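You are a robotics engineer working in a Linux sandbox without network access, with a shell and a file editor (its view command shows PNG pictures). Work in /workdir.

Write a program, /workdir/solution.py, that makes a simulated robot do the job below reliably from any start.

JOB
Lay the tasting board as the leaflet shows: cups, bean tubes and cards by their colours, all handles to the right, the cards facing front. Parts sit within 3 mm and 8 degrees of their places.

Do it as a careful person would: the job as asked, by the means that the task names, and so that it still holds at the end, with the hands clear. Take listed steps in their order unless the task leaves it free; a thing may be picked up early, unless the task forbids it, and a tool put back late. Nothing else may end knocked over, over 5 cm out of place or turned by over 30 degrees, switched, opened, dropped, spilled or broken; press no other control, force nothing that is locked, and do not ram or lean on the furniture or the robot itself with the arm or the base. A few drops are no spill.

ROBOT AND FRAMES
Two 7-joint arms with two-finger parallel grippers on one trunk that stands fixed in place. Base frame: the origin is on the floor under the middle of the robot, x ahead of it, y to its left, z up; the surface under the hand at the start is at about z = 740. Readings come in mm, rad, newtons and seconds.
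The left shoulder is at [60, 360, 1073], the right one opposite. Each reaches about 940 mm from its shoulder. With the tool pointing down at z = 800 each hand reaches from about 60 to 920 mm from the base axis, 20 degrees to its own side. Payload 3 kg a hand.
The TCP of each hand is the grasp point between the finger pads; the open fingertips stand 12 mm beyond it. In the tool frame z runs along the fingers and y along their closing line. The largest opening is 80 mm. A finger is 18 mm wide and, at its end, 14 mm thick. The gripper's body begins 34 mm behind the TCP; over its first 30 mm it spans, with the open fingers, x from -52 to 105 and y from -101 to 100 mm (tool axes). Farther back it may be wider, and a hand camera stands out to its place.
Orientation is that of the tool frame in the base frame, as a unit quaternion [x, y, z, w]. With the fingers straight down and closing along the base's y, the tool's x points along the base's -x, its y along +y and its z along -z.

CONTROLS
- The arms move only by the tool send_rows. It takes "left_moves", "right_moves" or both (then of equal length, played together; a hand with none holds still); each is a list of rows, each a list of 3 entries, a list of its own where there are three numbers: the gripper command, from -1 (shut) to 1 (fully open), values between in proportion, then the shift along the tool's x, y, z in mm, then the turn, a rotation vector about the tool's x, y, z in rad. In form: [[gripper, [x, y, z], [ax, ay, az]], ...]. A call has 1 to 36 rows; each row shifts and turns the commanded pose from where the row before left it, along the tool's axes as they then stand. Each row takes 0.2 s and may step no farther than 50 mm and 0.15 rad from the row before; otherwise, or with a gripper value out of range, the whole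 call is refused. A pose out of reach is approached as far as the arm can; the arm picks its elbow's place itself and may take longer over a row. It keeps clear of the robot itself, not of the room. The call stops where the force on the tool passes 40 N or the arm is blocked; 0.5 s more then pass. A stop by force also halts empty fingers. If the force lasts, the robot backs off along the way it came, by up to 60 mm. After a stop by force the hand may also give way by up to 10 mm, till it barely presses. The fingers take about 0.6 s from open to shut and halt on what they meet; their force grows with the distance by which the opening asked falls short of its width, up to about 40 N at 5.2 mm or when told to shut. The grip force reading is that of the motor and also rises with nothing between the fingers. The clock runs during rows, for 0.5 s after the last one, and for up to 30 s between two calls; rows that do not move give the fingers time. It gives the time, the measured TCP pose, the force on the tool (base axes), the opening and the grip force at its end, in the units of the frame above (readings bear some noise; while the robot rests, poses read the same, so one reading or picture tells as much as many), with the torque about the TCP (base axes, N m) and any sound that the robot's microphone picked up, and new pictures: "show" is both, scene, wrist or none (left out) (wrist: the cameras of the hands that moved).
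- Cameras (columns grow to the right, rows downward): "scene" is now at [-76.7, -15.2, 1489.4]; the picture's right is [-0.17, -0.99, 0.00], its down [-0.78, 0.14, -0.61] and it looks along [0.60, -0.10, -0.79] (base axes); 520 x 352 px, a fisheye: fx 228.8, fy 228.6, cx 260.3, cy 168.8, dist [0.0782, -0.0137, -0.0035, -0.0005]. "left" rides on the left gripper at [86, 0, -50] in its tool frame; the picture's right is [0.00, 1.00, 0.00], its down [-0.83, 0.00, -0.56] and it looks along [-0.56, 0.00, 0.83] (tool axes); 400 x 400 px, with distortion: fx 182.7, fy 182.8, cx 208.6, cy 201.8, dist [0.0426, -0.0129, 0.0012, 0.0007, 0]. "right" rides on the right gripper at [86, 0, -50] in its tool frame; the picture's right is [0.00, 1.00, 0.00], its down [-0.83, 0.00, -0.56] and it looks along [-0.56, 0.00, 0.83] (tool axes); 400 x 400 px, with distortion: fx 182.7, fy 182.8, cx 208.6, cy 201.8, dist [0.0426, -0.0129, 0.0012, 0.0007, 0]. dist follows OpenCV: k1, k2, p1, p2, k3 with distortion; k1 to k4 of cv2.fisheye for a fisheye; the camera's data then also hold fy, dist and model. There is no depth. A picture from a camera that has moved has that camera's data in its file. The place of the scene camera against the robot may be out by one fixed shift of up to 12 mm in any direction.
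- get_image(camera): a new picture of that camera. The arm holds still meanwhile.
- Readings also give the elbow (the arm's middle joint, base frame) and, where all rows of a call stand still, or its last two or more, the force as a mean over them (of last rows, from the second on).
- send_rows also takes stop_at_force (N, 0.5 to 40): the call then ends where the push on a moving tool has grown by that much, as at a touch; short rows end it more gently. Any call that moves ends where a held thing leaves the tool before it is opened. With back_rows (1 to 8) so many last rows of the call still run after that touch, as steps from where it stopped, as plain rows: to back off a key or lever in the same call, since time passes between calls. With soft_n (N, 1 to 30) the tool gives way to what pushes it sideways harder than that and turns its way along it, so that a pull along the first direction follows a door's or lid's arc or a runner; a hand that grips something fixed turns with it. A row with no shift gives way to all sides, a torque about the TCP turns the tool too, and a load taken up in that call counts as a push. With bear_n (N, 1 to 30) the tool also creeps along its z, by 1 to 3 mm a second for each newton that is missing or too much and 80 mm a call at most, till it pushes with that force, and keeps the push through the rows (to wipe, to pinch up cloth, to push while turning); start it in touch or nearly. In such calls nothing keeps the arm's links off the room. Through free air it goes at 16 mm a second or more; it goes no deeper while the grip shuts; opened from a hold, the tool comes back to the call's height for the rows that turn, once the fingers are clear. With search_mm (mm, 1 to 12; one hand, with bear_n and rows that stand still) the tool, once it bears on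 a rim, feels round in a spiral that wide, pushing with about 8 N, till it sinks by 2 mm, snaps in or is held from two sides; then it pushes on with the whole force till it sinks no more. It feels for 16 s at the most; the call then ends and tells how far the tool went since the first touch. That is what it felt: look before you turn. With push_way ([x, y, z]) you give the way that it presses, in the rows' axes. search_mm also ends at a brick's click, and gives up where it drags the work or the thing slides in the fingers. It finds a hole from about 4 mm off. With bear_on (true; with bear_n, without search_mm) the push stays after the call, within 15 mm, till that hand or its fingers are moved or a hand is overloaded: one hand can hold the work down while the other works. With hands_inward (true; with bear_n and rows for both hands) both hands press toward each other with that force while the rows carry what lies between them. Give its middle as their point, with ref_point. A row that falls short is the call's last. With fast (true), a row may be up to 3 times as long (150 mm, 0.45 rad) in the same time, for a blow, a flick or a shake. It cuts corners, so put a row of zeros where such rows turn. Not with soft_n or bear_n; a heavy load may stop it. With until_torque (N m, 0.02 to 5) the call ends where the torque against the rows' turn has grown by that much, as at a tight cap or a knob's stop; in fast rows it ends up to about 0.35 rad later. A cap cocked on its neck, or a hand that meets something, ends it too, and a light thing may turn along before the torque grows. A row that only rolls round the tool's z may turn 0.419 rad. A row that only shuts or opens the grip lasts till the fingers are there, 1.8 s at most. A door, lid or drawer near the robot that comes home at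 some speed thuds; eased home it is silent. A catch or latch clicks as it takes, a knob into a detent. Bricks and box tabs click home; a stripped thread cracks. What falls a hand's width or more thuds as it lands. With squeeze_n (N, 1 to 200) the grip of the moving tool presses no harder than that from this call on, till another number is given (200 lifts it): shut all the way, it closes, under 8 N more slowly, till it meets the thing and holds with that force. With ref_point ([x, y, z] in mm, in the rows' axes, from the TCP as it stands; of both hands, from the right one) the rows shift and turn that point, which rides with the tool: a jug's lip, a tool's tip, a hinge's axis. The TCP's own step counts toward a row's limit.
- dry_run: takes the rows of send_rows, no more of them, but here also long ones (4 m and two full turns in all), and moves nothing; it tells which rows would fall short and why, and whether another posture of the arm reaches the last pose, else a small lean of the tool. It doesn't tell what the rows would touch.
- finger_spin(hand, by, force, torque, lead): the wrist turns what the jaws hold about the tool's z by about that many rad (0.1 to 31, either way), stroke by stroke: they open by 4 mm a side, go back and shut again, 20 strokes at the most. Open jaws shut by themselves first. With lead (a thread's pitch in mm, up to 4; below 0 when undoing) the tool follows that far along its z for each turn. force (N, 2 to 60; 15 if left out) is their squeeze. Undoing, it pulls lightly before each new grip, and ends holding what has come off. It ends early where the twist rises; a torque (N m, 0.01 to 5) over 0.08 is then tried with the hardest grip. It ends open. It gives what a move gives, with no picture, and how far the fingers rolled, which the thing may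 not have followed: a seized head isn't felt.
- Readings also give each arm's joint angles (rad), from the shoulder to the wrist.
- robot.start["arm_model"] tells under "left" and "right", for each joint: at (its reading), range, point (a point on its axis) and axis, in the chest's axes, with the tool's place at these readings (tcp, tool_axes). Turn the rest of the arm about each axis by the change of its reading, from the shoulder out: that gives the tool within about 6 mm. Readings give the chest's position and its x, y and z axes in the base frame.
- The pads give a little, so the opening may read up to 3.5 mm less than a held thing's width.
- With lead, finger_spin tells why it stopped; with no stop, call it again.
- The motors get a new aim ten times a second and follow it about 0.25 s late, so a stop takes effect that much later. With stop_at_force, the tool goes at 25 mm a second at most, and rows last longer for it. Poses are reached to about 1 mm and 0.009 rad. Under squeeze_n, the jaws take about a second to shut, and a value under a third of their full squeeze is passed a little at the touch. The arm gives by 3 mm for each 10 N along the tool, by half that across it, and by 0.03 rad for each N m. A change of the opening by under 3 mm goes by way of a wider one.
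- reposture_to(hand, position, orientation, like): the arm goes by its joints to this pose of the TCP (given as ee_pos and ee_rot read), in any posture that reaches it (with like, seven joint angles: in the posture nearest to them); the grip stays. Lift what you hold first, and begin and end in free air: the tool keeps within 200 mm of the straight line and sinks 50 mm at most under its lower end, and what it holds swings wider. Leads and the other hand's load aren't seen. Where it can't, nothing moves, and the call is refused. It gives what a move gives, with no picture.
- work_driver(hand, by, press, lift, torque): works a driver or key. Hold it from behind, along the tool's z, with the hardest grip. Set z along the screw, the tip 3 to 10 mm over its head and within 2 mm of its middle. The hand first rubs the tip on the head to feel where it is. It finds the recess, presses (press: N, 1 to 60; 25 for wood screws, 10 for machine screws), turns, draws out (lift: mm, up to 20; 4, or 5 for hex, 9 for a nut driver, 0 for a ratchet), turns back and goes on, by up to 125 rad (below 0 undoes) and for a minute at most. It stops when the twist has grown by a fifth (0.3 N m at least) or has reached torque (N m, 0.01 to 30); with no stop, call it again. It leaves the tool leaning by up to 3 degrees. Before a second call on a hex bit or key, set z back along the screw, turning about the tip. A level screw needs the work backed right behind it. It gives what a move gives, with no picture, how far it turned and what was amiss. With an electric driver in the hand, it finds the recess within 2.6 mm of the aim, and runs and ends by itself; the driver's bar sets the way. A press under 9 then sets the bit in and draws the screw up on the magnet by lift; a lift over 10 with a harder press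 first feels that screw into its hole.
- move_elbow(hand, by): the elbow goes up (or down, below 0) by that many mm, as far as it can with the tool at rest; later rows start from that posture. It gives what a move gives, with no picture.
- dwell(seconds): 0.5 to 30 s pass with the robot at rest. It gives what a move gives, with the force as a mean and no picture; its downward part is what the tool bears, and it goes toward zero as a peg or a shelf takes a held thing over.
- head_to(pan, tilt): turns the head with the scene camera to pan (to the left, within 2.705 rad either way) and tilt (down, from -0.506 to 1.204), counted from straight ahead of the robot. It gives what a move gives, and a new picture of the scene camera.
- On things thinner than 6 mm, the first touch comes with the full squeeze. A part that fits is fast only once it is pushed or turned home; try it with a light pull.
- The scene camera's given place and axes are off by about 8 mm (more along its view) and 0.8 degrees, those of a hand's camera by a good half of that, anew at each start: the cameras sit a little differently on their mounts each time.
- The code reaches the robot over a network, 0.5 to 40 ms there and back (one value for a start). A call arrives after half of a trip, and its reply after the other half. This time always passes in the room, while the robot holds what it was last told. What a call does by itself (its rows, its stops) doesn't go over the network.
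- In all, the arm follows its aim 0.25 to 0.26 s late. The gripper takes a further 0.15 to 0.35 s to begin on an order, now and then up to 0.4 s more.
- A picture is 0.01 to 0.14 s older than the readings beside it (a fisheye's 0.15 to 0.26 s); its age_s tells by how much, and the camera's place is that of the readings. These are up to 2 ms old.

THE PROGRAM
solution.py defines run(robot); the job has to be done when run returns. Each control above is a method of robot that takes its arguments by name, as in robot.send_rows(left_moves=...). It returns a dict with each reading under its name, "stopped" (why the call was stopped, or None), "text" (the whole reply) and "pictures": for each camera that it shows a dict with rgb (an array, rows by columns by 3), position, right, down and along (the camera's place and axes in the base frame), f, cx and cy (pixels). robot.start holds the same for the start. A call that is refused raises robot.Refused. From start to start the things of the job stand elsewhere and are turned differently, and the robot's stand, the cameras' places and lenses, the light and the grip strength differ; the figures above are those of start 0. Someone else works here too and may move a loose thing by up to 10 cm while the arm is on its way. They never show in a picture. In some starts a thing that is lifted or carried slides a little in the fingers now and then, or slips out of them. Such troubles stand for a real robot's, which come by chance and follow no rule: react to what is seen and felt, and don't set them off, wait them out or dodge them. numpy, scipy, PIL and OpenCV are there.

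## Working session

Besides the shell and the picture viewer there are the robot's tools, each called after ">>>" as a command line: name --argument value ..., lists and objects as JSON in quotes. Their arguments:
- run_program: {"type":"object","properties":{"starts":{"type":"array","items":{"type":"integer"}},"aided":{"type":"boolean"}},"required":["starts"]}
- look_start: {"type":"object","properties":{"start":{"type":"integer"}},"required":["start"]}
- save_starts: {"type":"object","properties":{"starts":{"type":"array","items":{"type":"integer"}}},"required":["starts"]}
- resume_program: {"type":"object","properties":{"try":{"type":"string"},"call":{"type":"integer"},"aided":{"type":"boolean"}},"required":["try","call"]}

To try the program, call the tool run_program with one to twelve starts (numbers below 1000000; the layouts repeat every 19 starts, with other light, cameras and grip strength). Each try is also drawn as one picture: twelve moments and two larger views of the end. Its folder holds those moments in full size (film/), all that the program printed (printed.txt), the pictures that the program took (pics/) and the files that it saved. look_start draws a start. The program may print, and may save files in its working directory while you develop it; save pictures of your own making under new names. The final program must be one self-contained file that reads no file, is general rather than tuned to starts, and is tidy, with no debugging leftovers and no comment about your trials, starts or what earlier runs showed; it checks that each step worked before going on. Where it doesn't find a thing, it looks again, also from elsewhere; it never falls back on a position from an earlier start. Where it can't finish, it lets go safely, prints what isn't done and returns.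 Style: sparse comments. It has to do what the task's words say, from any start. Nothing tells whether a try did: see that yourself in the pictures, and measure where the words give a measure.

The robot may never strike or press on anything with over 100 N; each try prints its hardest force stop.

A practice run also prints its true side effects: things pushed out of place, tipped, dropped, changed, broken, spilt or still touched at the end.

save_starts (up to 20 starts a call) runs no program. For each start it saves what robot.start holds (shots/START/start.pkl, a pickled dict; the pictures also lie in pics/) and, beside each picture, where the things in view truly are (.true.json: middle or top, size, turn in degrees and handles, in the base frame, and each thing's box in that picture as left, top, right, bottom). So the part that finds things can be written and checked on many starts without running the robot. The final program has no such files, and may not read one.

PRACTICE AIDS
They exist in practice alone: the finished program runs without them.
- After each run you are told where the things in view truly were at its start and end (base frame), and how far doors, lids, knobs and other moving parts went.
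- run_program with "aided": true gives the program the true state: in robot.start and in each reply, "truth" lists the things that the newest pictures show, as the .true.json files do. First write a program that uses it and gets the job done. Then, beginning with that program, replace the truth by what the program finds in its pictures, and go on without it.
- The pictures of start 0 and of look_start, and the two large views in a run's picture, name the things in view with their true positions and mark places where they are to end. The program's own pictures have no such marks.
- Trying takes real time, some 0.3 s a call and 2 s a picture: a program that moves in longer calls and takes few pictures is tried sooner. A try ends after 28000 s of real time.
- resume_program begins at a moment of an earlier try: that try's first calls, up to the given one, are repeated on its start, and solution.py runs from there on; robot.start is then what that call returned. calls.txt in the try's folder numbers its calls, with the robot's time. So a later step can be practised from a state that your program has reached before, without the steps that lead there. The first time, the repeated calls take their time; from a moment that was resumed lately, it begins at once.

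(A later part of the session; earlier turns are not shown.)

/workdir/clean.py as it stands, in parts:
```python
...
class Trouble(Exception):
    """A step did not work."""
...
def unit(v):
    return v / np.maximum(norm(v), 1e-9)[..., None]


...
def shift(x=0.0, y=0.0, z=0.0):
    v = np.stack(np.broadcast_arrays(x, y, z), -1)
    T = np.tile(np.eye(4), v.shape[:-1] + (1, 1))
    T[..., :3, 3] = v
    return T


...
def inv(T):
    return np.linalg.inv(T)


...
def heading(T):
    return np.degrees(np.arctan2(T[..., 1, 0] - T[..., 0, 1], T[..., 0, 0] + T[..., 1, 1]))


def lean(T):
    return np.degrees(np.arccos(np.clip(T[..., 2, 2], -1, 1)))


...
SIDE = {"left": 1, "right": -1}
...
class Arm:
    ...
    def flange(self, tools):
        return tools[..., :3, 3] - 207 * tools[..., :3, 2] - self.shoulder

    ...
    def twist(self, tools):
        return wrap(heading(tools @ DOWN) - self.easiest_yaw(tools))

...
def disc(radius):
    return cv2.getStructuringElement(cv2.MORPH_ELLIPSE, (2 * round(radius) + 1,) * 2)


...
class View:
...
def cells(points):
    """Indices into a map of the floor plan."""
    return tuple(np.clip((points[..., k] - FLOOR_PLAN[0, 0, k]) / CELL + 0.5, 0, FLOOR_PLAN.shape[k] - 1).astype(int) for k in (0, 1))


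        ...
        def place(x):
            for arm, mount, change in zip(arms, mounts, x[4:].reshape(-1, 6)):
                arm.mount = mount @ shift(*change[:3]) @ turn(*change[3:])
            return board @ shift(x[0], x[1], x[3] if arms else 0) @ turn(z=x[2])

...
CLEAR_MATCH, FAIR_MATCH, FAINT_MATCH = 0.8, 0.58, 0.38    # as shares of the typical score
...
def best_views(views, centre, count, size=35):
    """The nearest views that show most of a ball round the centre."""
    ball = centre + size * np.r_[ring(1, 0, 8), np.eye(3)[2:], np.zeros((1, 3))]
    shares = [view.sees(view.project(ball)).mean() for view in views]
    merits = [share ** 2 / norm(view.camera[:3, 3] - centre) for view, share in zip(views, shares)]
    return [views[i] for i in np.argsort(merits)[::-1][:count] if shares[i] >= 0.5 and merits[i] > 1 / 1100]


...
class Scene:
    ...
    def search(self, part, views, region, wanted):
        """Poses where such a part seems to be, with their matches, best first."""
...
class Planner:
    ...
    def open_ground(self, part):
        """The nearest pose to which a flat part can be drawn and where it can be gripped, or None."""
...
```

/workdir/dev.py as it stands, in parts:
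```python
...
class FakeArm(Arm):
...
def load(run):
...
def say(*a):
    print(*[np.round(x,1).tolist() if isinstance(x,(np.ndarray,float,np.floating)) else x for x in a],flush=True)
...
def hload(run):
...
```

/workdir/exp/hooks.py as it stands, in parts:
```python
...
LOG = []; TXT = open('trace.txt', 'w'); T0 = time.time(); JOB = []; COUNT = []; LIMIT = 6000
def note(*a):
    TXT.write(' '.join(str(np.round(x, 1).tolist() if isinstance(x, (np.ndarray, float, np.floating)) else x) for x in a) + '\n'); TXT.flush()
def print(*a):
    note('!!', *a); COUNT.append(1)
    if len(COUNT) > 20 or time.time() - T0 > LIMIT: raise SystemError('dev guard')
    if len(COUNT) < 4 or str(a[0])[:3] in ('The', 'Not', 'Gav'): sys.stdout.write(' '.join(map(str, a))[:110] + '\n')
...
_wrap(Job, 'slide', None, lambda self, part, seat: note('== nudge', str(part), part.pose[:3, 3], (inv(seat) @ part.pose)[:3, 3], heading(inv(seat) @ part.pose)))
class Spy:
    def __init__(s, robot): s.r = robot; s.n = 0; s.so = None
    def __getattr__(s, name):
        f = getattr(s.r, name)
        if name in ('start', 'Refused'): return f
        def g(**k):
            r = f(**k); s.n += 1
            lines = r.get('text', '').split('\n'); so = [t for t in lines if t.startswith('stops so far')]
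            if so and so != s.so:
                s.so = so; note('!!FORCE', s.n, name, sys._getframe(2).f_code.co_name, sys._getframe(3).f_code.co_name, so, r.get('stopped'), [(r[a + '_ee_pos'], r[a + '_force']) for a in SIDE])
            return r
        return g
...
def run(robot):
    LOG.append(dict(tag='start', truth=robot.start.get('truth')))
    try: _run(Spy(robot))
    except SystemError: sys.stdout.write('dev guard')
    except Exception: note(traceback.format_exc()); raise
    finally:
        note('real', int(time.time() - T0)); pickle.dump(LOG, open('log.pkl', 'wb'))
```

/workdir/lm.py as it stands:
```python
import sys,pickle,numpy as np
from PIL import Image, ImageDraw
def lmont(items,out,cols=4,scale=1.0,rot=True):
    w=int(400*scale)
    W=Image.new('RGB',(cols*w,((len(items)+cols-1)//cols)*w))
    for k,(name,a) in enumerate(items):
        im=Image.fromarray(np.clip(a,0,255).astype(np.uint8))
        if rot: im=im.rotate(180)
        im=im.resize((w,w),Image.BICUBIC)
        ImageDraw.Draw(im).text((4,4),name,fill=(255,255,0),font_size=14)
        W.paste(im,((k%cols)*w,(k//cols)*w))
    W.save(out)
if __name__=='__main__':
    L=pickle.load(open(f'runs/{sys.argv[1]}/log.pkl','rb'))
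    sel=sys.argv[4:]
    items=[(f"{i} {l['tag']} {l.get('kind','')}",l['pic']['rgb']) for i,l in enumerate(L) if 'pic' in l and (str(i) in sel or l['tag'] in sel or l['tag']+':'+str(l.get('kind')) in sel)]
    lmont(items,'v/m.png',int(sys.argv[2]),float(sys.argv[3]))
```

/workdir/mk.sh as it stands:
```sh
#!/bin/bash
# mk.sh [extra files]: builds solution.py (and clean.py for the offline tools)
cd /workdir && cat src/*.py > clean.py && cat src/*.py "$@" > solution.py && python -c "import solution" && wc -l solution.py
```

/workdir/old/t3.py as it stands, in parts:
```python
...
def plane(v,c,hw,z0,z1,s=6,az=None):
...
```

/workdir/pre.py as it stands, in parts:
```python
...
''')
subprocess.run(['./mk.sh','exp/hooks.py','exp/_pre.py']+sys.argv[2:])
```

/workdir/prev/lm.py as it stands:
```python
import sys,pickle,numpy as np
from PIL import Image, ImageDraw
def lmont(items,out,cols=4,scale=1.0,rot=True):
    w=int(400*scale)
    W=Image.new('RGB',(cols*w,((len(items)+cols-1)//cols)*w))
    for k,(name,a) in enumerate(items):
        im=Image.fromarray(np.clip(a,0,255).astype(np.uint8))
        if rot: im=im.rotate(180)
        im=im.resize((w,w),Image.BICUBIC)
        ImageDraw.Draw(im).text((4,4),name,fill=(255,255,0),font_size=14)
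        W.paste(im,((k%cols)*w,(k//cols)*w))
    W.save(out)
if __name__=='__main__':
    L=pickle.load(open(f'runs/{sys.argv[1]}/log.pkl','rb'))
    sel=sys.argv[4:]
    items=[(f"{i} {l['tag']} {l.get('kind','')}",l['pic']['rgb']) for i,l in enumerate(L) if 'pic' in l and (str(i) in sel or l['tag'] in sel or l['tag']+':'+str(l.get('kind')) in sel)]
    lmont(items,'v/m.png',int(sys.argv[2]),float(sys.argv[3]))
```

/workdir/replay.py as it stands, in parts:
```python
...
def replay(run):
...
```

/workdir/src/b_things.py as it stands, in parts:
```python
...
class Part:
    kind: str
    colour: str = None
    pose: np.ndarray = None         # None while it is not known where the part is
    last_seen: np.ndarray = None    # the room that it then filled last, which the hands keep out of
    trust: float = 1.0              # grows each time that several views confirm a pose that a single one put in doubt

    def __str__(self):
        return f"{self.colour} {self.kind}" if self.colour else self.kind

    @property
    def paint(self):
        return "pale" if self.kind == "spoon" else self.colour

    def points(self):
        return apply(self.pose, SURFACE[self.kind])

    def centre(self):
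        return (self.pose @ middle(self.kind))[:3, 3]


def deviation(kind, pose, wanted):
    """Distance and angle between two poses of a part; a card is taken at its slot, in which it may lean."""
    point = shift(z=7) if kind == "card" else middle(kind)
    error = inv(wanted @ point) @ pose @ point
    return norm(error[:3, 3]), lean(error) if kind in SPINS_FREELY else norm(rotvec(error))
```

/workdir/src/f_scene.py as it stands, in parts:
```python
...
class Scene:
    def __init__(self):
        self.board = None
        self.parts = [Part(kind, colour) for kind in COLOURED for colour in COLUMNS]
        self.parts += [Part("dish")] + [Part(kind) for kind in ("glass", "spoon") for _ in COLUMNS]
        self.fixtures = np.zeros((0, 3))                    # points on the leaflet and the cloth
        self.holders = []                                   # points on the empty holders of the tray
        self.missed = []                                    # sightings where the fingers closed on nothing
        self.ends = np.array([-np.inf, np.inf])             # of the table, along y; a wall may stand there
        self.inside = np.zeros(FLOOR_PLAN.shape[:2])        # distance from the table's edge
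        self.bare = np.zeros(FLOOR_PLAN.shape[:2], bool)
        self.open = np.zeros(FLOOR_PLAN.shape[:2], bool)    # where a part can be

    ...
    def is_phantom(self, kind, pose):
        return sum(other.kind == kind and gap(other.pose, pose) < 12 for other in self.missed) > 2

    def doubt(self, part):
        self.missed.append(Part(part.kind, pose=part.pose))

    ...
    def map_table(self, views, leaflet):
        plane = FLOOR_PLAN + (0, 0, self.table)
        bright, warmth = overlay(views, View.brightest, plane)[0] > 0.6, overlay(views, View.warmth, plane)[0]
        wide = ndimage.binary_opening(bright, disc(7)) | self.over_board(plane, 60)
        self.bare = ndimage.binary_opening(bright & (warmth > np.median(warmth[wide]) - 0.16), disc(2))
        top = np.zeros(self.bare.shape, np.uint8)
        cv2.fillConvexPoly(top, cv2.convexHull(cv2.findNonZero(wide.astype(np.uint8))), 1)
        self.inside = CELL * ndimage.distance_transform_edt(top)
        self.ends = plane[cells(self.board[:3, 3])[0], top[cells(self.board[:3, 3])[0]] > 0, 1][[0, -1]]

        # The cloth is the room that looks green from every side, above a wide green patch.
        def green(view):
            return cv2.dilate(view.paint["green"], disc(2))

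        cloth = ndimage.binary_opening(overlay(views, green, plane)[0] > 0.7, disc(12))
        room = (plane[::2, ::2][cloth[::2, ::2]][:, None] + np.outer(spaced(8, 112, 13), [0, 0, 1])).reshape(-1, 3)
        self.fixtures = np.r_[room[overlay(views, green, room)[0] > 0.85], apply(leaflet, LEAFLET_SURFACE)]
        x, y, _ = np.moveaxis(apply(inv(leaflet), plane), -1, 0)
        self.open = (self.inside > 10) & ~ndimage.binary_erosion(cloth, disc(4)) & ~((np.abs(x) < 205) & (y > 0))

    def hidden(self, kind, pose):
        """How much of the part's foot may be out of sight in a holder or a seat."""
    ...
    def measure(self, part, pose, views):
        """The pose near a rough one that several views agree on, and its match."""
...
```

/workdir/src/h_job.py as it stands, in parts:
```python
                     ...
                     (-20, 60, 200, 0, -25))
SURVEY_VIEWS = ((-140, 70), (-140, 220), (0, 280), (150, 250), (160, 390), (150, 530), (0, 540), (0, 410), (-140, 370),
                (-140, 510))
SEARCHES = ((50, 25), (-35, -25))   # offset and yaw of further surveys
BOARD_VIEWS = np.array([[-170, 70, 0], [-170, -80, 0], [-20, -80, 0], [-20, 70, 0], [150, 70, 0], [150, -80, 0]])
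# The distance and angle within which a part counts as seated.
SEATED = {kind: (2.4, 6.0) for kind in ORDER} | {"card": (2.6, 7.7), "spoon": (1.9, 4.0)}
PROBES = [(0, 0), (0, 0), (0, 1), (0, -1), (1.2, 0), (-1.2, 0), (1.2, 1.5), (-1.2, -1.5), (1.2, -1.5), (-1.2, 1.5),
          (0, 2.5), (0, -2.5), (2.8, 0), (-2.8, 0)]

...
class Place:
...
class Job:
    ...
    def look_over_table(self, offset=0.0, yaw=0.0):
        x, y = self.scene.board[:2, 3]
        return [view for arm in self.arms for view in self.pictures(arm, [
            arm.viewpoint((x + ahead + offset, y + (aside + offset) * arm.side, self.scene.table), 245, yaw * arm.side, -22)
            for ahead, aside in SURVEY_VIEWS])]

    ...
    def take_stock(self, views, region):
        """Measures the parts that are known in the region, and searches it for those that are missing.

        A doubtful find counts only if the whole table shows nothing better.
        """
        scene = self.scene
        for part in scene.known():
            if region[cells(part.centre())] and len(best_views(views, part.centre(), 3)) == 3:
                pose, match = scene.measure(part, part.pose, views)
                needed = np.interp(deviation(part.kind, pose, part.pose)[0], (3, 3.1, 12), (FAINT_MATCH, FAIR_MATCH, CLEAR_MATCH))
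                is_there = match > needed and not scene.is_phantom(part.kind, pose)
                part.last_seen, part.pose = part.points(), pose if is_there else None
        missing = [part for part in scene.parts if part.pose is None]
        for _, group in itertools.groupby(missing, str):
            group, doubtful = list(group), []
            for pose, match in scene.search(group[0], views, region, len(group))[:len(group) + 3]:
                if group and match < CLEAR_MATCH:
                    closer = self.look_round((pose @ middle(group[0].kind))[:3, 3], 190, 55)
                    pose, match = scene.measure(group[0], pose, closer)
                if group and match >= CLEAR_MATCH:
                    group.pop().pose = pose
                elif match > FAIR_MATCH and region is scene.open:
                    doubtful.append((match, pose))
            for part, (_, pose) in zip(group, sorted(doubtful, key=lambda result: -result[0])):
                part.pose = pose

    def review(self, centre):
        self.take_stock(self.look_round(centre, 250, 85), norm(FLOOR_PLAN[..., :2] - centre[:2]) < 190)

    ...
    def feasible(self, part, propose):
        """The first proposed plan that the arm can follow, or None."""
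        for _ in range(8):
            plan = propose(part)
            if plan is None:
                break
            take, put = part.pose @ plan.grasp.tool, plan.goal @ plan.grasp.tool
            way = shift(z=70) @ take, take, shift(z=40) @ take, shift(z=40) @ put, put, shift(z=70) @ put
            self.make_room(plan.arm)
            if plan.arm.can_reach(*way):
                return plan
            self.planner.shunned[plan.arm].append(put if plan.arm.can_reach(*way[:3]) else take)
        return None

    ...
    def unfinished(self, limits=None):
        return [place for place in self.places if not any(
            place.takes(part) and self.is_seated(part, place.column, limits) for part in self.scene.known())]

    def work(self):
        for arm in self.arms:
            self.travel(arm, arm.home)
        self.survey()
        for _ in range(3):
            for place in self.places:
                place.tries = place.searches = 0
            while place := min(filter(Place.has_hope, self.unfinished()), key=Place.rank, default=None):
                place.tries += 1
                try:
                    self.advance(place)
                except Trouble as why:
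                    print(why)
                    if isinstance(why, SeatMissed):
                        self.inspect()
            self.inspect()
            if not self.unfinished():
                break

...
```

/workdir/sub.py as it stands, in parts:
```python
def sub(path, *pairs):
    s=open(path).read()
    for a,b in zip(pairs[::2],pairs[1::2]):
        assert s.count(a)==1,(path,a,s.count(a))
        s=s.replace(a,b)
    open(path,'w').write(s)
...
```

```bash
cd /workdir && cat sub.py && cat > e1.py <<'EOF'
from sub import *
sub('src/h_job.py',
'''SURVEY_VIEWS = ((-140, 70), (-140, 220), (0, 280), (150, 250), (160, 390), (150, 530), (0, 540), (0, 410), (-140, 370),
                (-140, 510))
''','''SURVEY_VIEWS = ((-140, 70, -22), (-140, 220, -22), (0, 280, -22), (150, 250, -22), (160, 390, -22), (270, 330, -6),
                (280, 420, -6), (270, 510, -6), (150, 530, -22), (0, 540, -22), (0, 410, -22), (-140, 370, -22),
                (-140, 510, -22))   # ahead, beside and pitch
''',
'''245, yaw * arm.side, -22)
            for ahead, aside in SURVEY_VIEWS])]''','''245, yaw * arm.side, pitch)
            for ahead, aside, pitch in SURVEY_VIEWS])]''',
'''            if region[cells(part.centre())] and len(best_views(views, part.centre(), 3)) == 3:
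                pose, match = scene.measure(part, part.pose, views)
                needed = np.interp(deviation(part.kind, pose, part.pose)[0], (3, 3.1, 12), (FAINT_MATCH, FAIR_MATCH, CLEAR_MATCH))
                is_there = match > needed and not scene.is_phantom(part.kind, pose)
                part.last_seen, part.pose = part.points(), pose if is_there else None
''','''            if scene.is_phantom(part.kind, part.pose):
                part.last_seen, part.pose = part.points(), None
            elif region[cells(part.centre())] and len(best_views(views, part.centre(), 3)) == 3:
                pose, match = scene.measure(part, part.pose, views)
                needed = np.interp(deviation(part.kind, pose, part.pose)[0], (3, 3.1, 12), (FAINT_MATCH, FAIR_MATCH, CLEAR_MATCH))
                part.last_seen, part.pose = part.points(), pose if match > needed else None
''',
'''            if plan is None:
                raise Trouble(f"no way was found to move the {other}")
''','''            if plan is None:
                self.scene.doubt(part)
                self.review(part.centre())
                raise Trouble(f"no way was found to move the {other}")
''',
'''    def work(self):''','''    def next_place(self):
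        """A card that leans in its slot is barely in place, so it is set again before the next step begins."""
        places = self.unfinished()
        if not any(place.tries for place in self.places if place.kind != "card"):
            places += [place for place in self.unfinished(UPRIGHT) if 0 < place.tries < 4]
        return min(filter(Place.has_hope, places), key=Place.rank, default=None)

    def work(self):''',
'''                place.tries = place.searches = 0
            while place := min(filter(Place.has_hope, self.unfinished()), key=Place.rank, default=None):
''','''                place.tries = place.searches = 0
            self.scene.missed.clear()
            while place := self.next_place():
''',
'''"spoon": (1.9, 4.0)}
''','''"spoon": (1.9, 4.0)}
UPRIGHT = (2.6, 3.5)
''')
sub('src/f_scene.py',
'''        self.open = (self.inside > 10) & ~ndimage.binary_erosion(cloth, disc(4)) & ~((np.abs(x) < 205) & (y > 0))
''','''        self.open = (self.inside > 10) & ~ndimage.binary_erosion(cloth, disc(4)) & ~((np.abs(x) < 205) & (y > 0))
        self.open &= ((plane[..., 1:2] - self.ends) * (1, -1)).min(-1) > 70
''',
"# sightings where the fingers closed on nothing","# sightings that could not be taken hold of")
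sub('src/b_things.py',"# the room that it then filled last, which the hands keep out of","# the room that a lost part filled, which the hands keep out of")
sub('exp/hooks.py',
'''            lines = r.get''','''            if name == 'send_rows':
                a = 'left' if 'left_moves' in k else 'right'; e = np.array(r[a + '_elbow']); arm = JOB[0].arms[a == 'right']; T = shift(*r[a + '_ee_pos']); T[:3, :3] = Rotation.from_quat(r[a + '_ee_rot']).as_matrix()
                ELB.append((s.n, a, len(k[a + '_moves']), arm.load is not None, arm.pose(), T, np.array(arm.reply[a + '_elbow']), e, arm.reply[a + '_joint angles'], r[a + '_joint angles']))
                if abs(e[1]) > 560 or 'blocked' in (r['stopped'] or '') or 'out of reach' in r['text']: note('!!ELBOW', s.n, a, e, T[:3, 3], arm.twist(T), r[a + '_joint angles'], r['stopped'], 'out of reach' in r['text'])
            lines = r.get''',
"class Spy:","ELB = []\nclass Spy:",
"pickle.dump(LOG, open('log.pkl', 'wb'))","pickle.dump(LOG, open('log.pkl', 'wb')); pickle.dump(ELB, open('elb.pkl', 'wb'))",
"len(COUNT) > 20","len(COUNT) > 30")
EOF
python e1.py && ./mk.sh exp/hooks.py exp/drop.py && rm -rf runs/034_* runs/03[0-2]_*/pics && export OMP_NUM_THREADS=1 && cat > t_n.py <<'EOF'
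from dev import *
L,arms,sc=hload('032_start38'); l=[l for l in L if 'parts' in l][-1]; sc.board=l['board']
for p,(k,c,T) in zip(sc.parts,l['parts']): p.pose=T
pl=Planner(sc,list(arms.values()))
for p in sc.parts:
    if p.kind=='spoon' and p.pose is not None: say(p.pose[:3,3],(inv(sc.board)@p.pose)[:3,3],heading(inv(sc.board)@p.pose),lean(p.pose),pl.open_ground(p) is not None)
EOF
python t_n.py; python t_p.py 032_start38 spoon 24 | grep -n NONE
```

```text
def sub(path, *pairs):
    s=open(path).read()
    for a,b in zip(pairs[::2],pairs[1::2]):
        assert s.count(a)==1,(path,a,s.count(a))
        s=s.replace(a,b)
    open(path,'w').write(s)
def between(path, a, b, new):
    s=open(path).read(); assert s.count(a)==1,(path,a); i=s.index(a); j=s.index(b,i+1) if b else len(s)
    open(path,'w').write(s[:i]+new+s[j:])
1924 solution.py
[505.0, -25.1, 761.7] [-28.9, -86.9, -2.5] -0.6 0.0 True
[470.2, -217.6, 748.0] [163.0, -124.8, -16.2] 173.5 174.8 True
[503.3, 81.5, 761.7] [-135.5, -86.8, -2.5] 0.6 0.0 True
```

>>> run_program --starts '[53,54,55,56,57,58,59,65,66]' --aided true

```text
start 53: the program did not end by itself; ended at 119 s after 80 calls; force stops 0; side effects: none; picture: runs/035_start53/film.png
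truly, at the start (base frame, mm): tasting board middle [623.0, -90.0, 752.0], turned 99.0 degrees; red origin card middle [609.0, -363.0, 779.0], turned -90.0 degrees; red bean tube middle [719.0, -441.0, 791.0], turned -90.0 degrees; small water glass middle [435.0, 179.0, 784.0], turned 59.0 degrees; red tasting cup middle [665.0, 309.0, 774.0], turned -73.0 degrees; tasting spoon middle [496.0, -501.0, 759.0], turned 0.0 degrees; green origin card middle [729.0, -362.0, 779.0], turned -90.0 degrees; green bean tube middle [509.0, -442.0, 791.0], turned -90.0 degrees; small water glass middle [555.0, 212.0, 784.0], turned -93.0 degrees; green tasting cup middle [476.0, 317.0, 774.0], turned -108.0 degrees; tasting spoon middle [614.0, -501.0, 759.0], turned 0.0 degrees; blue origin card middle [489.0, -363.0, 779.0], turned -90.0 degrees; blue bean tube middle [614.0, -442.0, 791.0], turned -90.0 degrees; small water glass middle [637.0, 208.0, 784.0], turned -93.0 degrees; blue tasting cup middle [575.0, 314.0, 774.0], turned -58.0 degrees; tasting spoon middle [732.0, -500.0, 759.0], turned 0.0 degrees
truly, at the end (base frame, mm): tasting board middle [623.0, -90.0, 752.0], turned 99.0 degrees; red origin card middle [609.0, -363.0, 779.0], turned -90.0 degrees; red bean tube middle [719.0, -441.0, 791.0], turned -90.0 degrees; small water glass middle [435.0, 179.0, 784.0], turned 59.0 degrees; red tasting cup middle [665.0, 309.0, 774.0], turned -73.0 degrees; tasting spoon middle [496.0, -501.0, 759.0], turned 0.0 degrees; green origin card middle [729.0, -362.0, 779.0], turned -90.0 degrees; green bean tube middle [509.0, -442.0, 791.0], turned -90.0 degrees; small water glass middle [555.0, 212.0, 784.0], turned -93.0 degrees; green tasting cup middle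 [476.0, 317.0, 774.0], turned -108.0 degrees; tasting spoon middle [614.0, -501.0, 759.0], turned 0.0 degrees; blue origin card middle [489.0, -363.0, 779.0], turned -90.0 degrees; blue bean tube middle [614.0, -442.0, 791.0], turned -90.0 degrees; small water glass middle [637.0, 208.0, 784.0], turned -93.0 degrees; blue tasting cup middle [575.0, 314.0, 774.0], turned -58.0 degrees; tasting spoon middle [732.0, -500.0, 759.0], turned 0.0 degrees

start 54: the program ran to its end; ended at 1304 s after 742 calls; force stops 0; side effects: none; picture: runs/035_start54/film.png
truly, at the start (base frame, mm): tasting board middle [560.0, 60.0, 752.0], turned -90.0 degrees; red origin card middle [517.0, -221.0, 779.0], turned -88.0 degrees; red bean tube middle [629.0, -297.0, 791.0], turned -88.0 degrees; small water glass middle [397.0, -37.0, 776.0], turned -150.0 degrees; red tasting cup middle [581.0, 456.0, 774.0], turned -69.0 degrees; tasting spoon middle [408.0, -362.0, 759.0], turned 2.0 degrees; green origin card middle [637.0, -218.0, 779.0], turned -88.0 degrees; green bean tube middle [419.0, -303.0, 791.0], turned -88.0 degrees; small water glass middle [376.0, 49.0, 776.0], turned 135.0 degrees; green tasting cup middle [380.0, 438.0, 774.0], turned -70.0 degrees; tasting spoon middle [526.0, -359.0, 759.0], turned 2.0 degrees; blue origin card middle [397.0, -225.0, 779.0], turned -88.0 degrees; blue bean tube middle [524.0, -300.0, 791.0], turned -88.0 degrees; small water glass middle [380.0, 246.0, 776.0], turned 148.0 degrees; blue tasting cup middle [491.0, 456.0, 774.0], turned -54.0 degrees; tasting spoon middle [644.0, -355.0, 759.0], turned 2.0 degrees
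truly, at the end (base frame, mm): tasting board middle [560.0, 60.0, 752.0], turned -90.0 degrees; red origin card middle [642.0, 197.0, 781.0], turned -90.0 degrees; red bean tube middle [590.0, 169.0, 789.0], turned -18.0 degrees; small water glass middle [591.0, 2.0, 790.0], turned -165.0 degrees; red tasting cup middle [522.0, 193.0, 780.0], turned -91.0 degrees; tasting spoon middle [474.0, 195.0, 764.0], turned -90.0 degrees; green origin card middle [642.0, 88.0, 781.0], turned -90.0 degrees; green bean tube middle [590.0, 61.0, 789.0], turned -58.0 degrees; small water glass middle [590.0, 110.0, 790.0], turned 165.0 degrees; green tasting cup middle [522.0, 85.0, 780.0], turned -90.0 degrees; tasting spoon middle [474.0, -21.0, 764.0], turned -91.0 degrees; blue origin card middle [642.0, -20.0, 781.0], turned -90.0 degrees; blue bean tube middle [591.0, -48.0, 789.0], turned -58.0 degrees; small water glass middle [590.0, 218.0, 790.0], turned 163.0 degrees; blue tasting cup middle [522.0, -23.0, 780.0], turned -91.0 degrees; tasting spoon middle [474.0, 88.0, 764.0], turned -91.0 degrees
the right hand holds nothing
dropped
the right hand holds nothing
The board is laid.

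start 55: the simulator could not run this start; take another

start 56: the program ran to its end; ended at 1227 s after 719 calls; force stops 0; side effects: none; picture: runs/035_start56/film.png
truly, at the start (base frame, mm): tasting board middle [559.0, 51.0, 752.0], turned -87.0 degrees; red origin card middle [559.0, -218.0, 779.0], turned -90.0 degrees; red bean tube middle [668.0, -298.0, 791.0], turned -90.0 degrees; small water glass middle [381.0, 345.0, 784.0], turned 104.0 degrees; red tasting cup middle [610.0, 444.0, 774.0], turned -70.0 degrees; tasting spoon middle [445.0, -355.0, 759.0], turned 0.0 degrees; green origin card middle [679.0, -219.0, 779.0], turned -90.0 degrees; green bean tube middle [458.0, -296.0, 791.0], turned -90.0 degrees; small water glass middle [393.0, 235.0, 776.0], turned 98.0 degrees; green tasting cup middle [421.0, 444.0, 774.0], turned -105.0 degrees; tasting spoon middle [563.0, -356.0, 759.0], turned 0.0 degrees; blue origin card middle [439.0, -217.0, 779.0], turned -90.0 degrees; blue bean tube middle [563.0, -297.0, 791.0], turned -90.0 degrees; small water glass middle [555.0, 343.0, 784.0], turned -150.0 degrees; blue tasting cup middle [520.0, 445.0, 774.0], turned -55.0 degrees; tasting spoon middle [681.0, -357.0, 759.0], turned 0.0 degrees
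truly, at the end (base frame, mm): tasting board middle [559.0, 51.0, 752.0], turned -87.0 degrees; red origin card middle [634.0, 191.0, 781.0], turned -87.0 degrees; red bean tube middle [584.0, 160.0, 789.0], turned -57.0 degrees; small water glass middle [592.0, -7.0, 790.0], turned 62.0 degrees; red tasting cup middle [514.0, 182.0, 780.0], turned -87.0 degrees; tasting spoon middle [466.0, 183.0, 764.0], turned -87.0 degrees; green origin card middle [639.0, 82.0, 781.0], turned -87.0 degrees; green bean tube middle [588.0, 52.0, 789.0], turned -58.0 degrees; small water glass middle [587.0, 103.0, 790.0], turned 86.0 degrees; green tasting cup middle [520.0, 74.0, 780.0], turned -87.0 degrees; tasting spoon middle [471.0, 76.0, 764.0], turned -88.0 degrees; blue origin card middle [644.0, -25.0, 781.0], turned -87.0 degrees; blue bean tube middle [593.0, -57.0, 789.0], turned -73.0 degrees; small water glass middle [582.0, 210.0, 790.0], turned -163.0 degrees; blue tasting cup middle [525.0, -34.0, 780.0], turned -87.0 degrees; tasting spoon middle [477.0, -32.0, 764.0], turned -87.0 degrees
the green card may not be where it should be
the right hand holds nothing
dropped
The board is laid.

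start 57: the simulator could not run this start; take another

start 58: the program ran to its end; ended at 988 s after 579 calls; force stops 0; side effects: none; picture: runs/035_start58/film.png
truly, at the start (base frame, mm): tasting board middle [556.0, 25.0, 752.0], turned -91.0 degrees; red origin card middle [527.0, -260.0, 779.0], turned -89.0 degrees; red bean tube middle [638.0, -338.0, 791.0], turned -89.0 degrees; small water glass middle [388.0, 31.0, 776.0], turned -65.0 degrees; red tasting cup middle [610.0, 394.0, 774.0], turned -70.0 degrees; tasting spoon middle [415.0, -399.0, 759.0], turned 1.0 degrees; green origin card middle [647.0, -259.0, 779.0], turned -89.0 degrees; green bean tube middle [428.0, -340.0, 791.0], turned -89.0 degrees; small water glass middle [709.0, 267.0, 784.0], turned 77.0 degrees; green tasting cup middle [421.0, 394.0, 774.0], turned -105.0 degrees; tasting spoon middle [533.0, -398.0, 759.0], turned 1.0 degrees; blue origin card middle [407.0, -261.0, 779.0], turned -89.0 degrees; blue bean tube middle [533.0, -339.0, 791.0], turned -89.0 degrees; small water glass middle [508.0, 517.0, 776.0], turned -62.0 degrees; blue tasting cup middle [520.0, 395.0, 774.0], turned -55.0 degrees; tasting spoon middle [651.0, -396.0, 759.0], turned 1.0 degrees
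truly, at the end (base frame, mm): tasting board middle [556.0, 24.0, 752.0], turned -91.0 degrees; red origin card middle [640.0, 159.0, 781.0], turned -91.0 degrees; red bean tube middle [588.0, 131.0, 789.0], turned -45.0 degrees; small water glass middle [586.0, 74.0, 790.0], turned -51.0 degrees; red tasting cup middle [520.0, 158.0, 780.0], turned -90.0 degrees; tasting spoon middle [469.0, 54.0, 764.0], turned -90.0 degrees; green origin card middle [638.0, 51.0, 781.0], turned -91.0 degrees; green bean tube middle [586.0, 23.0, 789.0], turned -60.0 degrees; small water glass middle [589.0, 182.0, 790.0], turned 61.0 degrees; green tasting cup middle [518.0, 50.0, 780.0], turned -91.0 degrees; tasting spoon middle [471.0, 162.0, 764.0], turned -90.0 degrees; blue origin card middle [637.0, -57.0, 781.0], turned -91.0 degrees; blue bean tube middle [585.0, -85.0, 789.0], turned -60.0 degrees; small water glass middle [585.0, -35.0, 790.0], turned -123.0 degrees; blue tasting cup middle [517.0, -58.0, 780.0], turned -91.0 degrees; tasting spoon middle [468.0, -54.0, 764.0], turned -91.0 degrees
the red card may not be where it should be
the red card may not be where it should be
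the left hand holds nothing
The board is laid.

start 59: the program ran to its end; ended at 1029 s after 597 calls; force stops 0; side effects: none; picture: runs/035_start59/film.png
truly, at the start (base frame, mm): tasting board middle [469.0, -44.0, 752.0], turned -91.0 degrees; red origin card middle [482.0, -323.0, 779.0], turned -86.0 degrees; red bean tube middle [597.0, -395.0, 791.0], turned -86.0 degrees; small water glass middle [335.0, 265.0, 784.0], turned 37.0 degrees; red tasting cup middle [550.0, 365.0, 774.0], turned -70.0 degrees; tasting spoon middle [378.0, -468.0, 759.0], turned 4.0 degrees; green origin card middle [602.0, -315.0, 779.0], turned -86.0 degrees; green bean tube middle [388.0, -408.0, 791.0], turned -86.0 degrees; small water glass middle [521.0, 273.0, 784.0], turned 177.0 degrees; green tasting cup middle [361.0, 365.0, 774.0], turned -105.0 degrees; tasting spoon middle [496.0, -460.0, 759.0], turned 4.0 degrees; blue origin card middle [363.0, -330.0, 779.0], turned -86.0 degrees; blue bean tube middle [492.0, -401.0, 791.0], turned -86.0 degrees; small water glass middle [316.0, 94.0, 776.0], turned -80.0 degrees; blue tasting cup middle [460.0, 366.0, 774.0], turned -55.0 degrees; tasting spoon middle [614.0, -453.0, 759.0], turned 4.0 degrees
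truly, at the end (base frame, mm): tasting board middle [469.0, -44.0, 752.0], turned -91.0 degrees; red origin card middle [554.0, 92.0, 781.0], turned -91.0 degrees; red bean tube middle [500.0, 64.0, 789.0], turned -43.0 degrees; small water glass middle [498.0, -102.0, 790.0], turned -39.0 degrees; red tasting cup middle [434.0, 90.0, 780.0], turned -91.0 degrees; tasting spoon middle [385.0, 95.0, 764.0], turned -91.0 degrees; green origin card middle [551.0, -17.0, 781.0], turned -91.0 degrees; green bean tube middle [498.0, -44.0, 789.0], turned -42.0 degrees; small water glass middle [503.0, 113.0, 790.0], turned 160.0 degrees; green tasting cup middle [432.0, -18.0, 780.0], turned -88.0 degrees; tasting spoon middle [382.0, -13.0, 764.0], turned -91.0 degrees; blue origin card middle [550.0, -125.0, 781.0], turned -91.0 degrees; blue bean tube middle [496.0, -152.0, 789.0], turned 53.0 degrees; small water glass middle [500.0, 5.0, 790.0], turned -81.0 degrees; blue tasting cup middle [429.0, -126.0, 780.0], turned -91.0 degrees; tasting spoon middle [381.0, -121.0, 764.0], turned -91.0 degrees
the right hand holds nothing
dropped
the left hand holds nothing
The board is laid.

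start 65: the simulator could not run this start; take another

start 66: the simulator could not run this start; take another
```

```bash
cd /workdir; ls runs/035_*; cat runs/035_start53/trace.txt runs/035_start53/printed.txt; tail -3 runs/035_start53/calls.txt; free -m; dmesg 2>/dev/null | tail -8; grep -E "^(!!|== (nudge|DIG)|real|REVIEWED \[\(|TOPP|== plan.*HALT)" runs/035_*/trace.txt | cut -c6-260
```

```text
runs/035_start53:
calls.txt
film
film.png
pics
printed.txt
solution.py
trace.txt

runs/035_start54:
calls.txt
elb.pkl
film
film.png
log.pkl
pics
printed.txt
solution.py
trace.txt

runs/035_start55:
pics
printed.txt
solution.py
trace.txt

runs/035_start56:
calls.txt
elb.pkl
film
film.png
log.pkl
pics
printed.txt
solution.py
trace.txt

runs/035_start57:
pics
printed.txt
solution.py
trace.txt

runs/035_start58:
calls.txt
elb.pkl
film
film.png
log.pkl
pics
printed.txt
solution.py
trace.txt

runs/035_start59:
calls.txt
elb.pkl
film
film.png
log.pkl
pics
printed.txt
solution.py
trace.txt

runs/035_start65:
pics
printed.txt
solution.py
trace.txt

runs/035_start66:
pics
printed.txt
solution.py
trace.txt
   elbow left [-93.7, 428.7, 1349.6] [-1.4, 0.4, -0.3]
   board fit 10 44 [-0.7, 5.7]
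   board fit 10 96 [-0.7, 5.7]
board [623.3, -90.3, 763.2] 99.2
   off left [-2.6, 1.0, 0.7] [-0.1, 0.1, 0.1]
   off left [-0.5, -1.4, 2.1] [0.1, -0.1, 0.2]
   off right [-1.9, 1.1, -1.4] [-0.2, 0.2, 0.1]
   off right [-2.5, 0.6, 0.2] [-0.1, 0.2, -0.1]
  search red card [(128, 609, -363, 747, 0)] 12 s
78 117.3 s get_image
79 119.3 s send_rows
80 119.3 s get_image
               total        used        free      shared  buff/cache   available
Mem:            3987         419        3333          13         495        3568
Swap:              0           0           0
035_start54/trace.txt:!!DROP red tube 54 [595.0, -187.8, 788.1]
035_start54/trace.txt:!! the right hand holds nothing
035_start54/trace.txt:!! dropped
035_start54/trace.txt:!! the right hand holds nothing
035_start54/trace.txt:!! the right arm stopped: stopped in row 11 (right hand): the held thing left the tool; the commanded pose is now the measured one
035_start54/trace.txt:!!DROP spoon 108 [526.7, -358.9, 788.7]
035_start54/trace.txt:!! the right hand holds nothing
035_start54/trace.txt:!! dropped
035_start54/trace.txt:!! the spoon may not be where it should be
035_start54/trace.txt:== nudge spoon [473.5, 193.1, 761.3] [2.9, 0.1, 0.0] 0.2
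035_start54/trace.txt:!! the right hand holds nothing
035_start54/trace.txt:!! the right arm stopped: stopped in row 1 (right hand): the held thing left the tool; the commanded pose is now the measured one
035_start54/trace.txt:== plan 556 spoon right contact [4.0, 0.0, 2.2] tilt 0.0 0.0 cost 0.5 HALT [532.0, -440.0, 739.8] 0.0 shun 0 took 1.1 real 1577
035_start54/trace.txt:!! the spoon may not be where it should be
035_start54/trace.txt:!! the spoon may not be where it should be
035_start54/trace.txt:!! the spoon may not be where it should be
035_start54/trace.txt:== plan 649 spoon right contact [4.0, 0.0, 2.2] tilt 0.0 0.0 cost 0.5 HALT [664.0, -432.0, 739.8] 0.0 shun 0 took 1.4 real 1705
035_start54/trace.txt:!! the spoon may not be where it should be
035_start54/trace.txt:!! the spoon may not be where it should be
035_start54/trace.txt:!! The board is laid.
035_start54/trace.txt:real 1837
035_start56/trace.txt:!! the green card may not be where it should be
035_start56/trace.txt:!!DROP blue card 80 [438.0, -217.8, 788.4]
035_start56/trace.txt:!! the right hand holds nothing
035_start56/trace.txt:!! dropped
035_start56/trace.txt:!!DROP glass 107 [580.5, 210.7, 790.4]
035_start56/trace.txt:!! the left hand holds nothing
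035_start56/trace.txt:!! dropped
035_start56/trace.txt:REVIEWED [('sugar cube pot', [734.0, 392.0, 765.0], -167.0, 13)]
035_start56/trace.txt:!! the dish may not be where it should be
035_start56/trace.txt:REVIEWED [('sugar cube pot', [734.0, 392.0, 765.0], -167.0, 13)]
035_start56/trace.txt:!! the dish may not be where it should be
035_start56/trace.txt:!!DROP dish 135 [497.5, -1.8, 792.2]
035_start56/trace.txt:!! the left hand holds nothing
035_start56/trace.txt:!! dropped
035_start56/trace.txt:!! the left hand holds nothing
035_start56/trace.txt:!! the left arm stopped: stopped in row 6 (left hand): the held thing left the tool; the commanded pose is now the measured one
035_start56/trace.txt:!! The board is laid.
035_start56/trace.txt:real 1847
035_start58/trace.txt:!! the red card may not be where it should be
035_start58/trace.txt:!! the red card may not be where it should be
035_start58/trace.txt:!!DROP red card 70 [639.1, 159.7, 787.9]
035_start58/trace.txt:!! the left hand holds nothing
035_start58/trace.txt:!! dropped
035_start58/trace.txt:!! The board is laid.
035_start58/trace.txt:real 1603
035_start59/trace.txt:!!DROP blue tube 63 [490.3, -400.1, 788.9]
035_start59/trace.txt:!! the right hand holds nothing
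035_start59/trace.txt:REVIEWED [('blue bean tube', [535.0, -414.0, 759.0], -64.0, 90)]
035_start59/trace.txt:!! dropped
035_start59/trace.txt:!!ELBOW 249 right [250.5, -573.5, 1231.2] [497.1, -156.0, 858.3] 21.7 [-1.108, 0.955, 1.182, 2.677, -0.131, -0.124, -1.363] None False
035_start59/trace.txt:!!ELBOW 251 right [250.5, -573.5, 1231.2] [495.2, -156.2, 857.9] 21.7 [-1.112, 0.953, 1.182, 2.683, -0.131, -0.127, -1.363] None False
035_start59/trace.txt:!!ELBOW 252 right [260.3, -575.2, 1216.1] [495.4, -156.2, 837.6] 21.7 [-1.066, 0.991, 1.117, 2.663, -0.147, -0.157, -1.391] None False
035_start59/trace.txt:!!ELBOW 253 right [260.3, -575.2, 1216.1] [494.4, -156.4, 837.8] 21.7 [-1.068, 0.991, 1.117, 2.667, -0.148, -0.159, -1.391] None False
035_start59/trace.txt:!!ELBOW 254 right [260.3, -575.2, 1216.1] [495.4, -156.3, 837.7] 21.7 [-1.065, 0.991, 1.117, 2.663, -0.147, -0.157, -1.389] None False
035_start59/trace.txt:!!ELBOW 255 right [260.3, -575.2, 1216.1] [495.4, -156.3, 837.8] 21.7 [-1.066, 0.991, 1.117, 2.663, -0.147, -0.157, -1.389] None False
035_start59/trace.txt:!!ELBOW 256 right [261.1, -574.2, 1216.9] [494.5, -156.7, 836.5] 21.7 [-1.065, 0.993, 1.114, 2.665, -0.148, -0.161, -1.393] None False
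035_start59/trace.txt:!!ELBOW 257 right [275.0, -570.4, 1196.3] [494.6, -156.6, 815.3] 21.7 [-1.023, 1.038, 1.051, 2.641, -0.168, -0.188, -1.421] stopped in row 14 (right hand): the force on the tool changed by as much as was asked; the commanded pose now
035_start59/trace.txt:!!ELBOW 258 right [273.8, -569.8, 1196.3] [494.2, -155.6, 815.2] 21.5 [-1.019, 1.038, 1.051, 2.641, -0.168, -0.19, -1.419] None False
035_start59/trace.txt:!!ELBOW 259 right [262.9, -571.7, 1218.1] [494.7, -155.5, 840.5] 21.6 [-1.07, 0.986, 1.122, 2.667, -0.159, -0.157, -1.375] None False
035_start59/trace.txt:!!ELBOW 260 right [234.8, -572.4, 1247.8] [496.0, -155.5, 885.2] 21.5 [-1.176, 0.909, 1.267, 2.702, -0.145, -0.084, -1.297] None False
035_start59/trace.txt:!!ELBOW 261 right [234.8, -572.4, 1247.8] [496.0, -155.6, 885.1] 21.7 [-1.176, 0.911, 1.267, 2.702, -0.147, -0.084, -1.297] None False
035_start59/trace.txt:!!DROP glass 74 [521.2, 274.7, 787.5]
035_start59/trace.txt:!! the left hand holds nothing
035_start59/trace.txt:!! dropped
035_start59/trace.txt:!!DROP dish 93 [418.1, 70.9, 789.2]
035_start59/trace.txt:!! the left hand holds nothing
035_start59/trace.txt:!! dropped
035_start59/trace.txt:!!ELBOW 500 right [-16.3, -671.1, 1127.5] [409.2, -461.7, 865.1] 155.8 [-2.07, 1.389, 1.566, 2.709, -1.496, 1.403, -2.588] None False
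035_start59/trace.txt:!!ELBOW 502 right [-0.6, -679.2, 1107.8] [410.2, -462.1, 794.3] 155.7 [-2.007, 1.401, 1.342, 2.672, -1.695, 1.316, -2.557] None False
035_start59/trace.txt:!!ELBOW 503 right [-1.9, -677.3, 1105.1] [409.2, -463.5, 794.2] 156.0 [-2.012, 1.4, 1.342, 2.674, -1.693, 1.314, -2.56] None False
035_start59/trace.txt:!!ELBOW 504 right [-1.9, -677.3, 1105.1] [409.9, -464.6, 793.7] 156.1 [-2.012, 1.4, 1.34, 2.67, -1.693, 1.312, -2.564] None False
035_start59/trace.txt:!!ELBOW 505 right [-1.9, -677.3, 1105.1] [409.9, -464.7, 793.6] 156.1 [-2.012, 1.4, 1.34, 2.67, -1.695, 1.312, -2.564] None False
035_start59/trace.txt:!!ELBOW 506 right [-3.3, -675.9, 1106.2] [408.8, -465.0, 792.7] 156.2 [-2.016, 1.398, 1.337, 2.672, -1.696, 1.311, -2.564] None False
035_start59/trace.txt:!!ELBOW 507 right [0.3, -683.9, 1097.9] [408.9, -465.4, 768.5] 156.3 [-1.99, 1.412, 1.264, 2.649, -1.763, 1.286, -2.555] stopped in row 10 (right hand): the force on the tool changed by as much as was asked; the commanded pose now li
035_start59/trace.txt:!!ELBOW 509 right [0.3, -683.9, 1097.9] [408.9, -465.4, 768.5] 156.3 [-1.99, 1.412, 1.264, 2.649, -1.763, 1.286, -2.555] None False
035_start59/trace.txt:!!ELBOW 510 right [-1.4, -680.0, 1110.7] [408.8, -466.6, 791.0] 156.5 [-2.012, 1.389, 1.332, 2.669, -1.698, 1.3, -2.567] None False
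035_start59/trace.txt:!! The board is laid.
035_start59/trace.txt:real 1641
```

```bash
cd /workdir && export OMP_NUM_THREADS=1 && ./mk.sh && cat > t_mem.py <<'EOF'
from replay import *
import resource
def rss(): return resource.getrusage(resource.RUSAGE_SELF).ru_maxrss//1024
print('import',rss())
job=replay('035_start59'); sc=job.scene; print('map',rss())
for k in ('card','tube','cup','dish','glass','spoon'):
    p=[p for p in sc.parts if p.kind==k][0]; t=time.time(); r=sc.search(p,job.views,sc.open,3 if k in('glass','spoon') else 1); print(k,rss(),int(time.time()-t),[(int(m*100),*T[:3,3].round().astype(int).tolist()) for T,m in r])
EOF
python t_mem.py; python - <<'EOF'
import pickle,glob,numpy as np
seen={}
for f in sorted(glob.glob('/workdir/runs/0[23]*/log.pkl')):
    n=int(f.split('start')[1].split('/')[0])%19
    if n in seen: continue
    L=pickle.load(open(f,'rb'))
    m=[l for l in L if l['tag']=='map' and 'ends' in l]
    if m: seen[n]=m[0]['ends']
print({k:v.astype(int).tolist() for k,v in sorted(seen.items())})
EOF
```

```text
1833 solution.py
import 104
map 334
card 453 2 [(132, 482, -322, 748)]
tube 453 0 [(88, 597, -394, 748)]
cup 465 5 [(105, 547, 375, 748)]
dish 465 1 [(124, 712, 255, 740)]
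glass 466 3 [(89, 315, 95, 740), (83, 334, 266, 748), (80, 520, 274, 748)]
spoon 532 8 [(169, 496, -459, 756), (155, 378, -467, 756), (151, 613, -452, 756), (39, 504, -466, 746)]
{0: [-780, 740], 1: [-732, 820], 2: [-788, 740], 3: [-632, 896], 4: [-856, 716], 5: [-732, 808], 6: [-780, 760], 7: [-728, 812], 8: [-792, 740], 10: [-780, 748], 11: [-828, 676], 13: [-628, 916], 14: [-780, 740], 15: [-828, 692], 16: [-680, 856], 18: [-680, 836]}
```

```bash
cd /workdir && cat > t_el.py <<'EOF'
from dev import *
A={n:FakeArm(n) for n in SIDE}
for f in sorted(glob.glob('runs/035_*/elb.pkl')):
    print(f)
    for n,a,rows,loaded,T0,T1,e0,e1,q0,q1 in pickle.load(open(f,'rb')):
        arm=A[a]
        def lat(T,e): return (e-arm.shoulder)@unit(np.cross([0,0,1],arm.flange(T)))*arm.side
        if abs(lat(T1,e1)-lat(T0,e0))>110: say(n,a[0],rows,'L' if loaded else '-',T0[:3,3].astype(int),int(arm.twist(T0)),'->',T1[:3,3].astype(int),int(arm.twist(T1)),'tilt',int(180-lean(T1)),'lat',int(lat(T0,e0)),int(lat(T1,e1)),'ey',int(e1[1]),'q7',q1[6])
EOF
python t_el.py
```

```text
runs/035_start54/elb.pkl
444 r 26 - [336, -399, 1327] -36 -> [554, -358, 861] 136 tilt 0 lat 57 -73 ey -285 q7 -3.5
493 r 22 - [472, 158, 848] -7 -> [343, -400, 1332] -36 tilt 0 lat -57 199 ey -545 q7 0.4
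531 r 26 - [343, -400, 1332] -36 -> [685, -353, 864] 137 tilt 0 lat 70 -60 ey -296 q7 -3.4
runs/035_start56/elb.pkl
703 r 19 - [476, -64, 847] 11 -> [340, -400, 1328] -36 tilt 0 lat -46 152 ey -493 q7 0.3
runs/035_start58/elb.pkl
106 l 17 - [338, 400, 1329] 37 -> [721, 219, 907] 56 tilt 24 lat -72 48 ey 353 q7 0.3
489 r 26 - [343, -399, 1331] -37 -> [570, -398, 862] 140 tilt 0 lat 60 -77 ey -294 q7 -3.5
563 r 19 - [466, -92, 849] 9 -> [342, -399, 1329] -37 tilt 0 lat -54 165 ey -509 q7 0.3
runs/035_start59/elb.pkl
22 r 18 - [454, -51, 933] 30 -> [330, -106, 953] -59 tilt 12 lat 22 -89 ey -332 q7 -0.1
25 r 12 - [330, -106, 953] -59 -> [472, -99, 882] -72 tilt 24 lat -71 39 ey -315 q7 0.5
249 r 27 L [558, -403, 784] -20 -> [497, -156, 858] 21 tilt 50 lat 31 236 ey -573 q7 -1.4
264 r 21 - [496, -155, 885] 21 -> [342, -398, 1331] -37 tilt 0 lat 54 -183 ey -165 q7 -0.6
390 l 16 - [438, 71, 908] 76 -> [339, 400, 1330] 36 tilt 0 lat -10 119 ey 460 q7 0.2
420 l 15 - [339, 399, 1330] 36 -> [547, 374, 869] 33 tilt 0 lat 91 -29 ey 334 q7 -0.3
441 l 16 - [432, 98, 873] 48 -> [337, 401, 1329] 36 tilt 0 lat -6 130 ey 469 q7 0.2
471 r 17 - [429, -10, 877] -44 -> [339, -398, 1331] -36 tilt 0 lat -27 194 ey -540 q7 0.4
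500 r 27 - [339, -398, 1331] -36 -> [409, -461, 865] 155 tilt 0 lat 115 319 ey -671 q7 -2.6
581 r 18 - [377, -154, 848] 9 -> [341, -402, 1329] -36 tilt 0 lat 9 174 ey -517 q7 0.3
```

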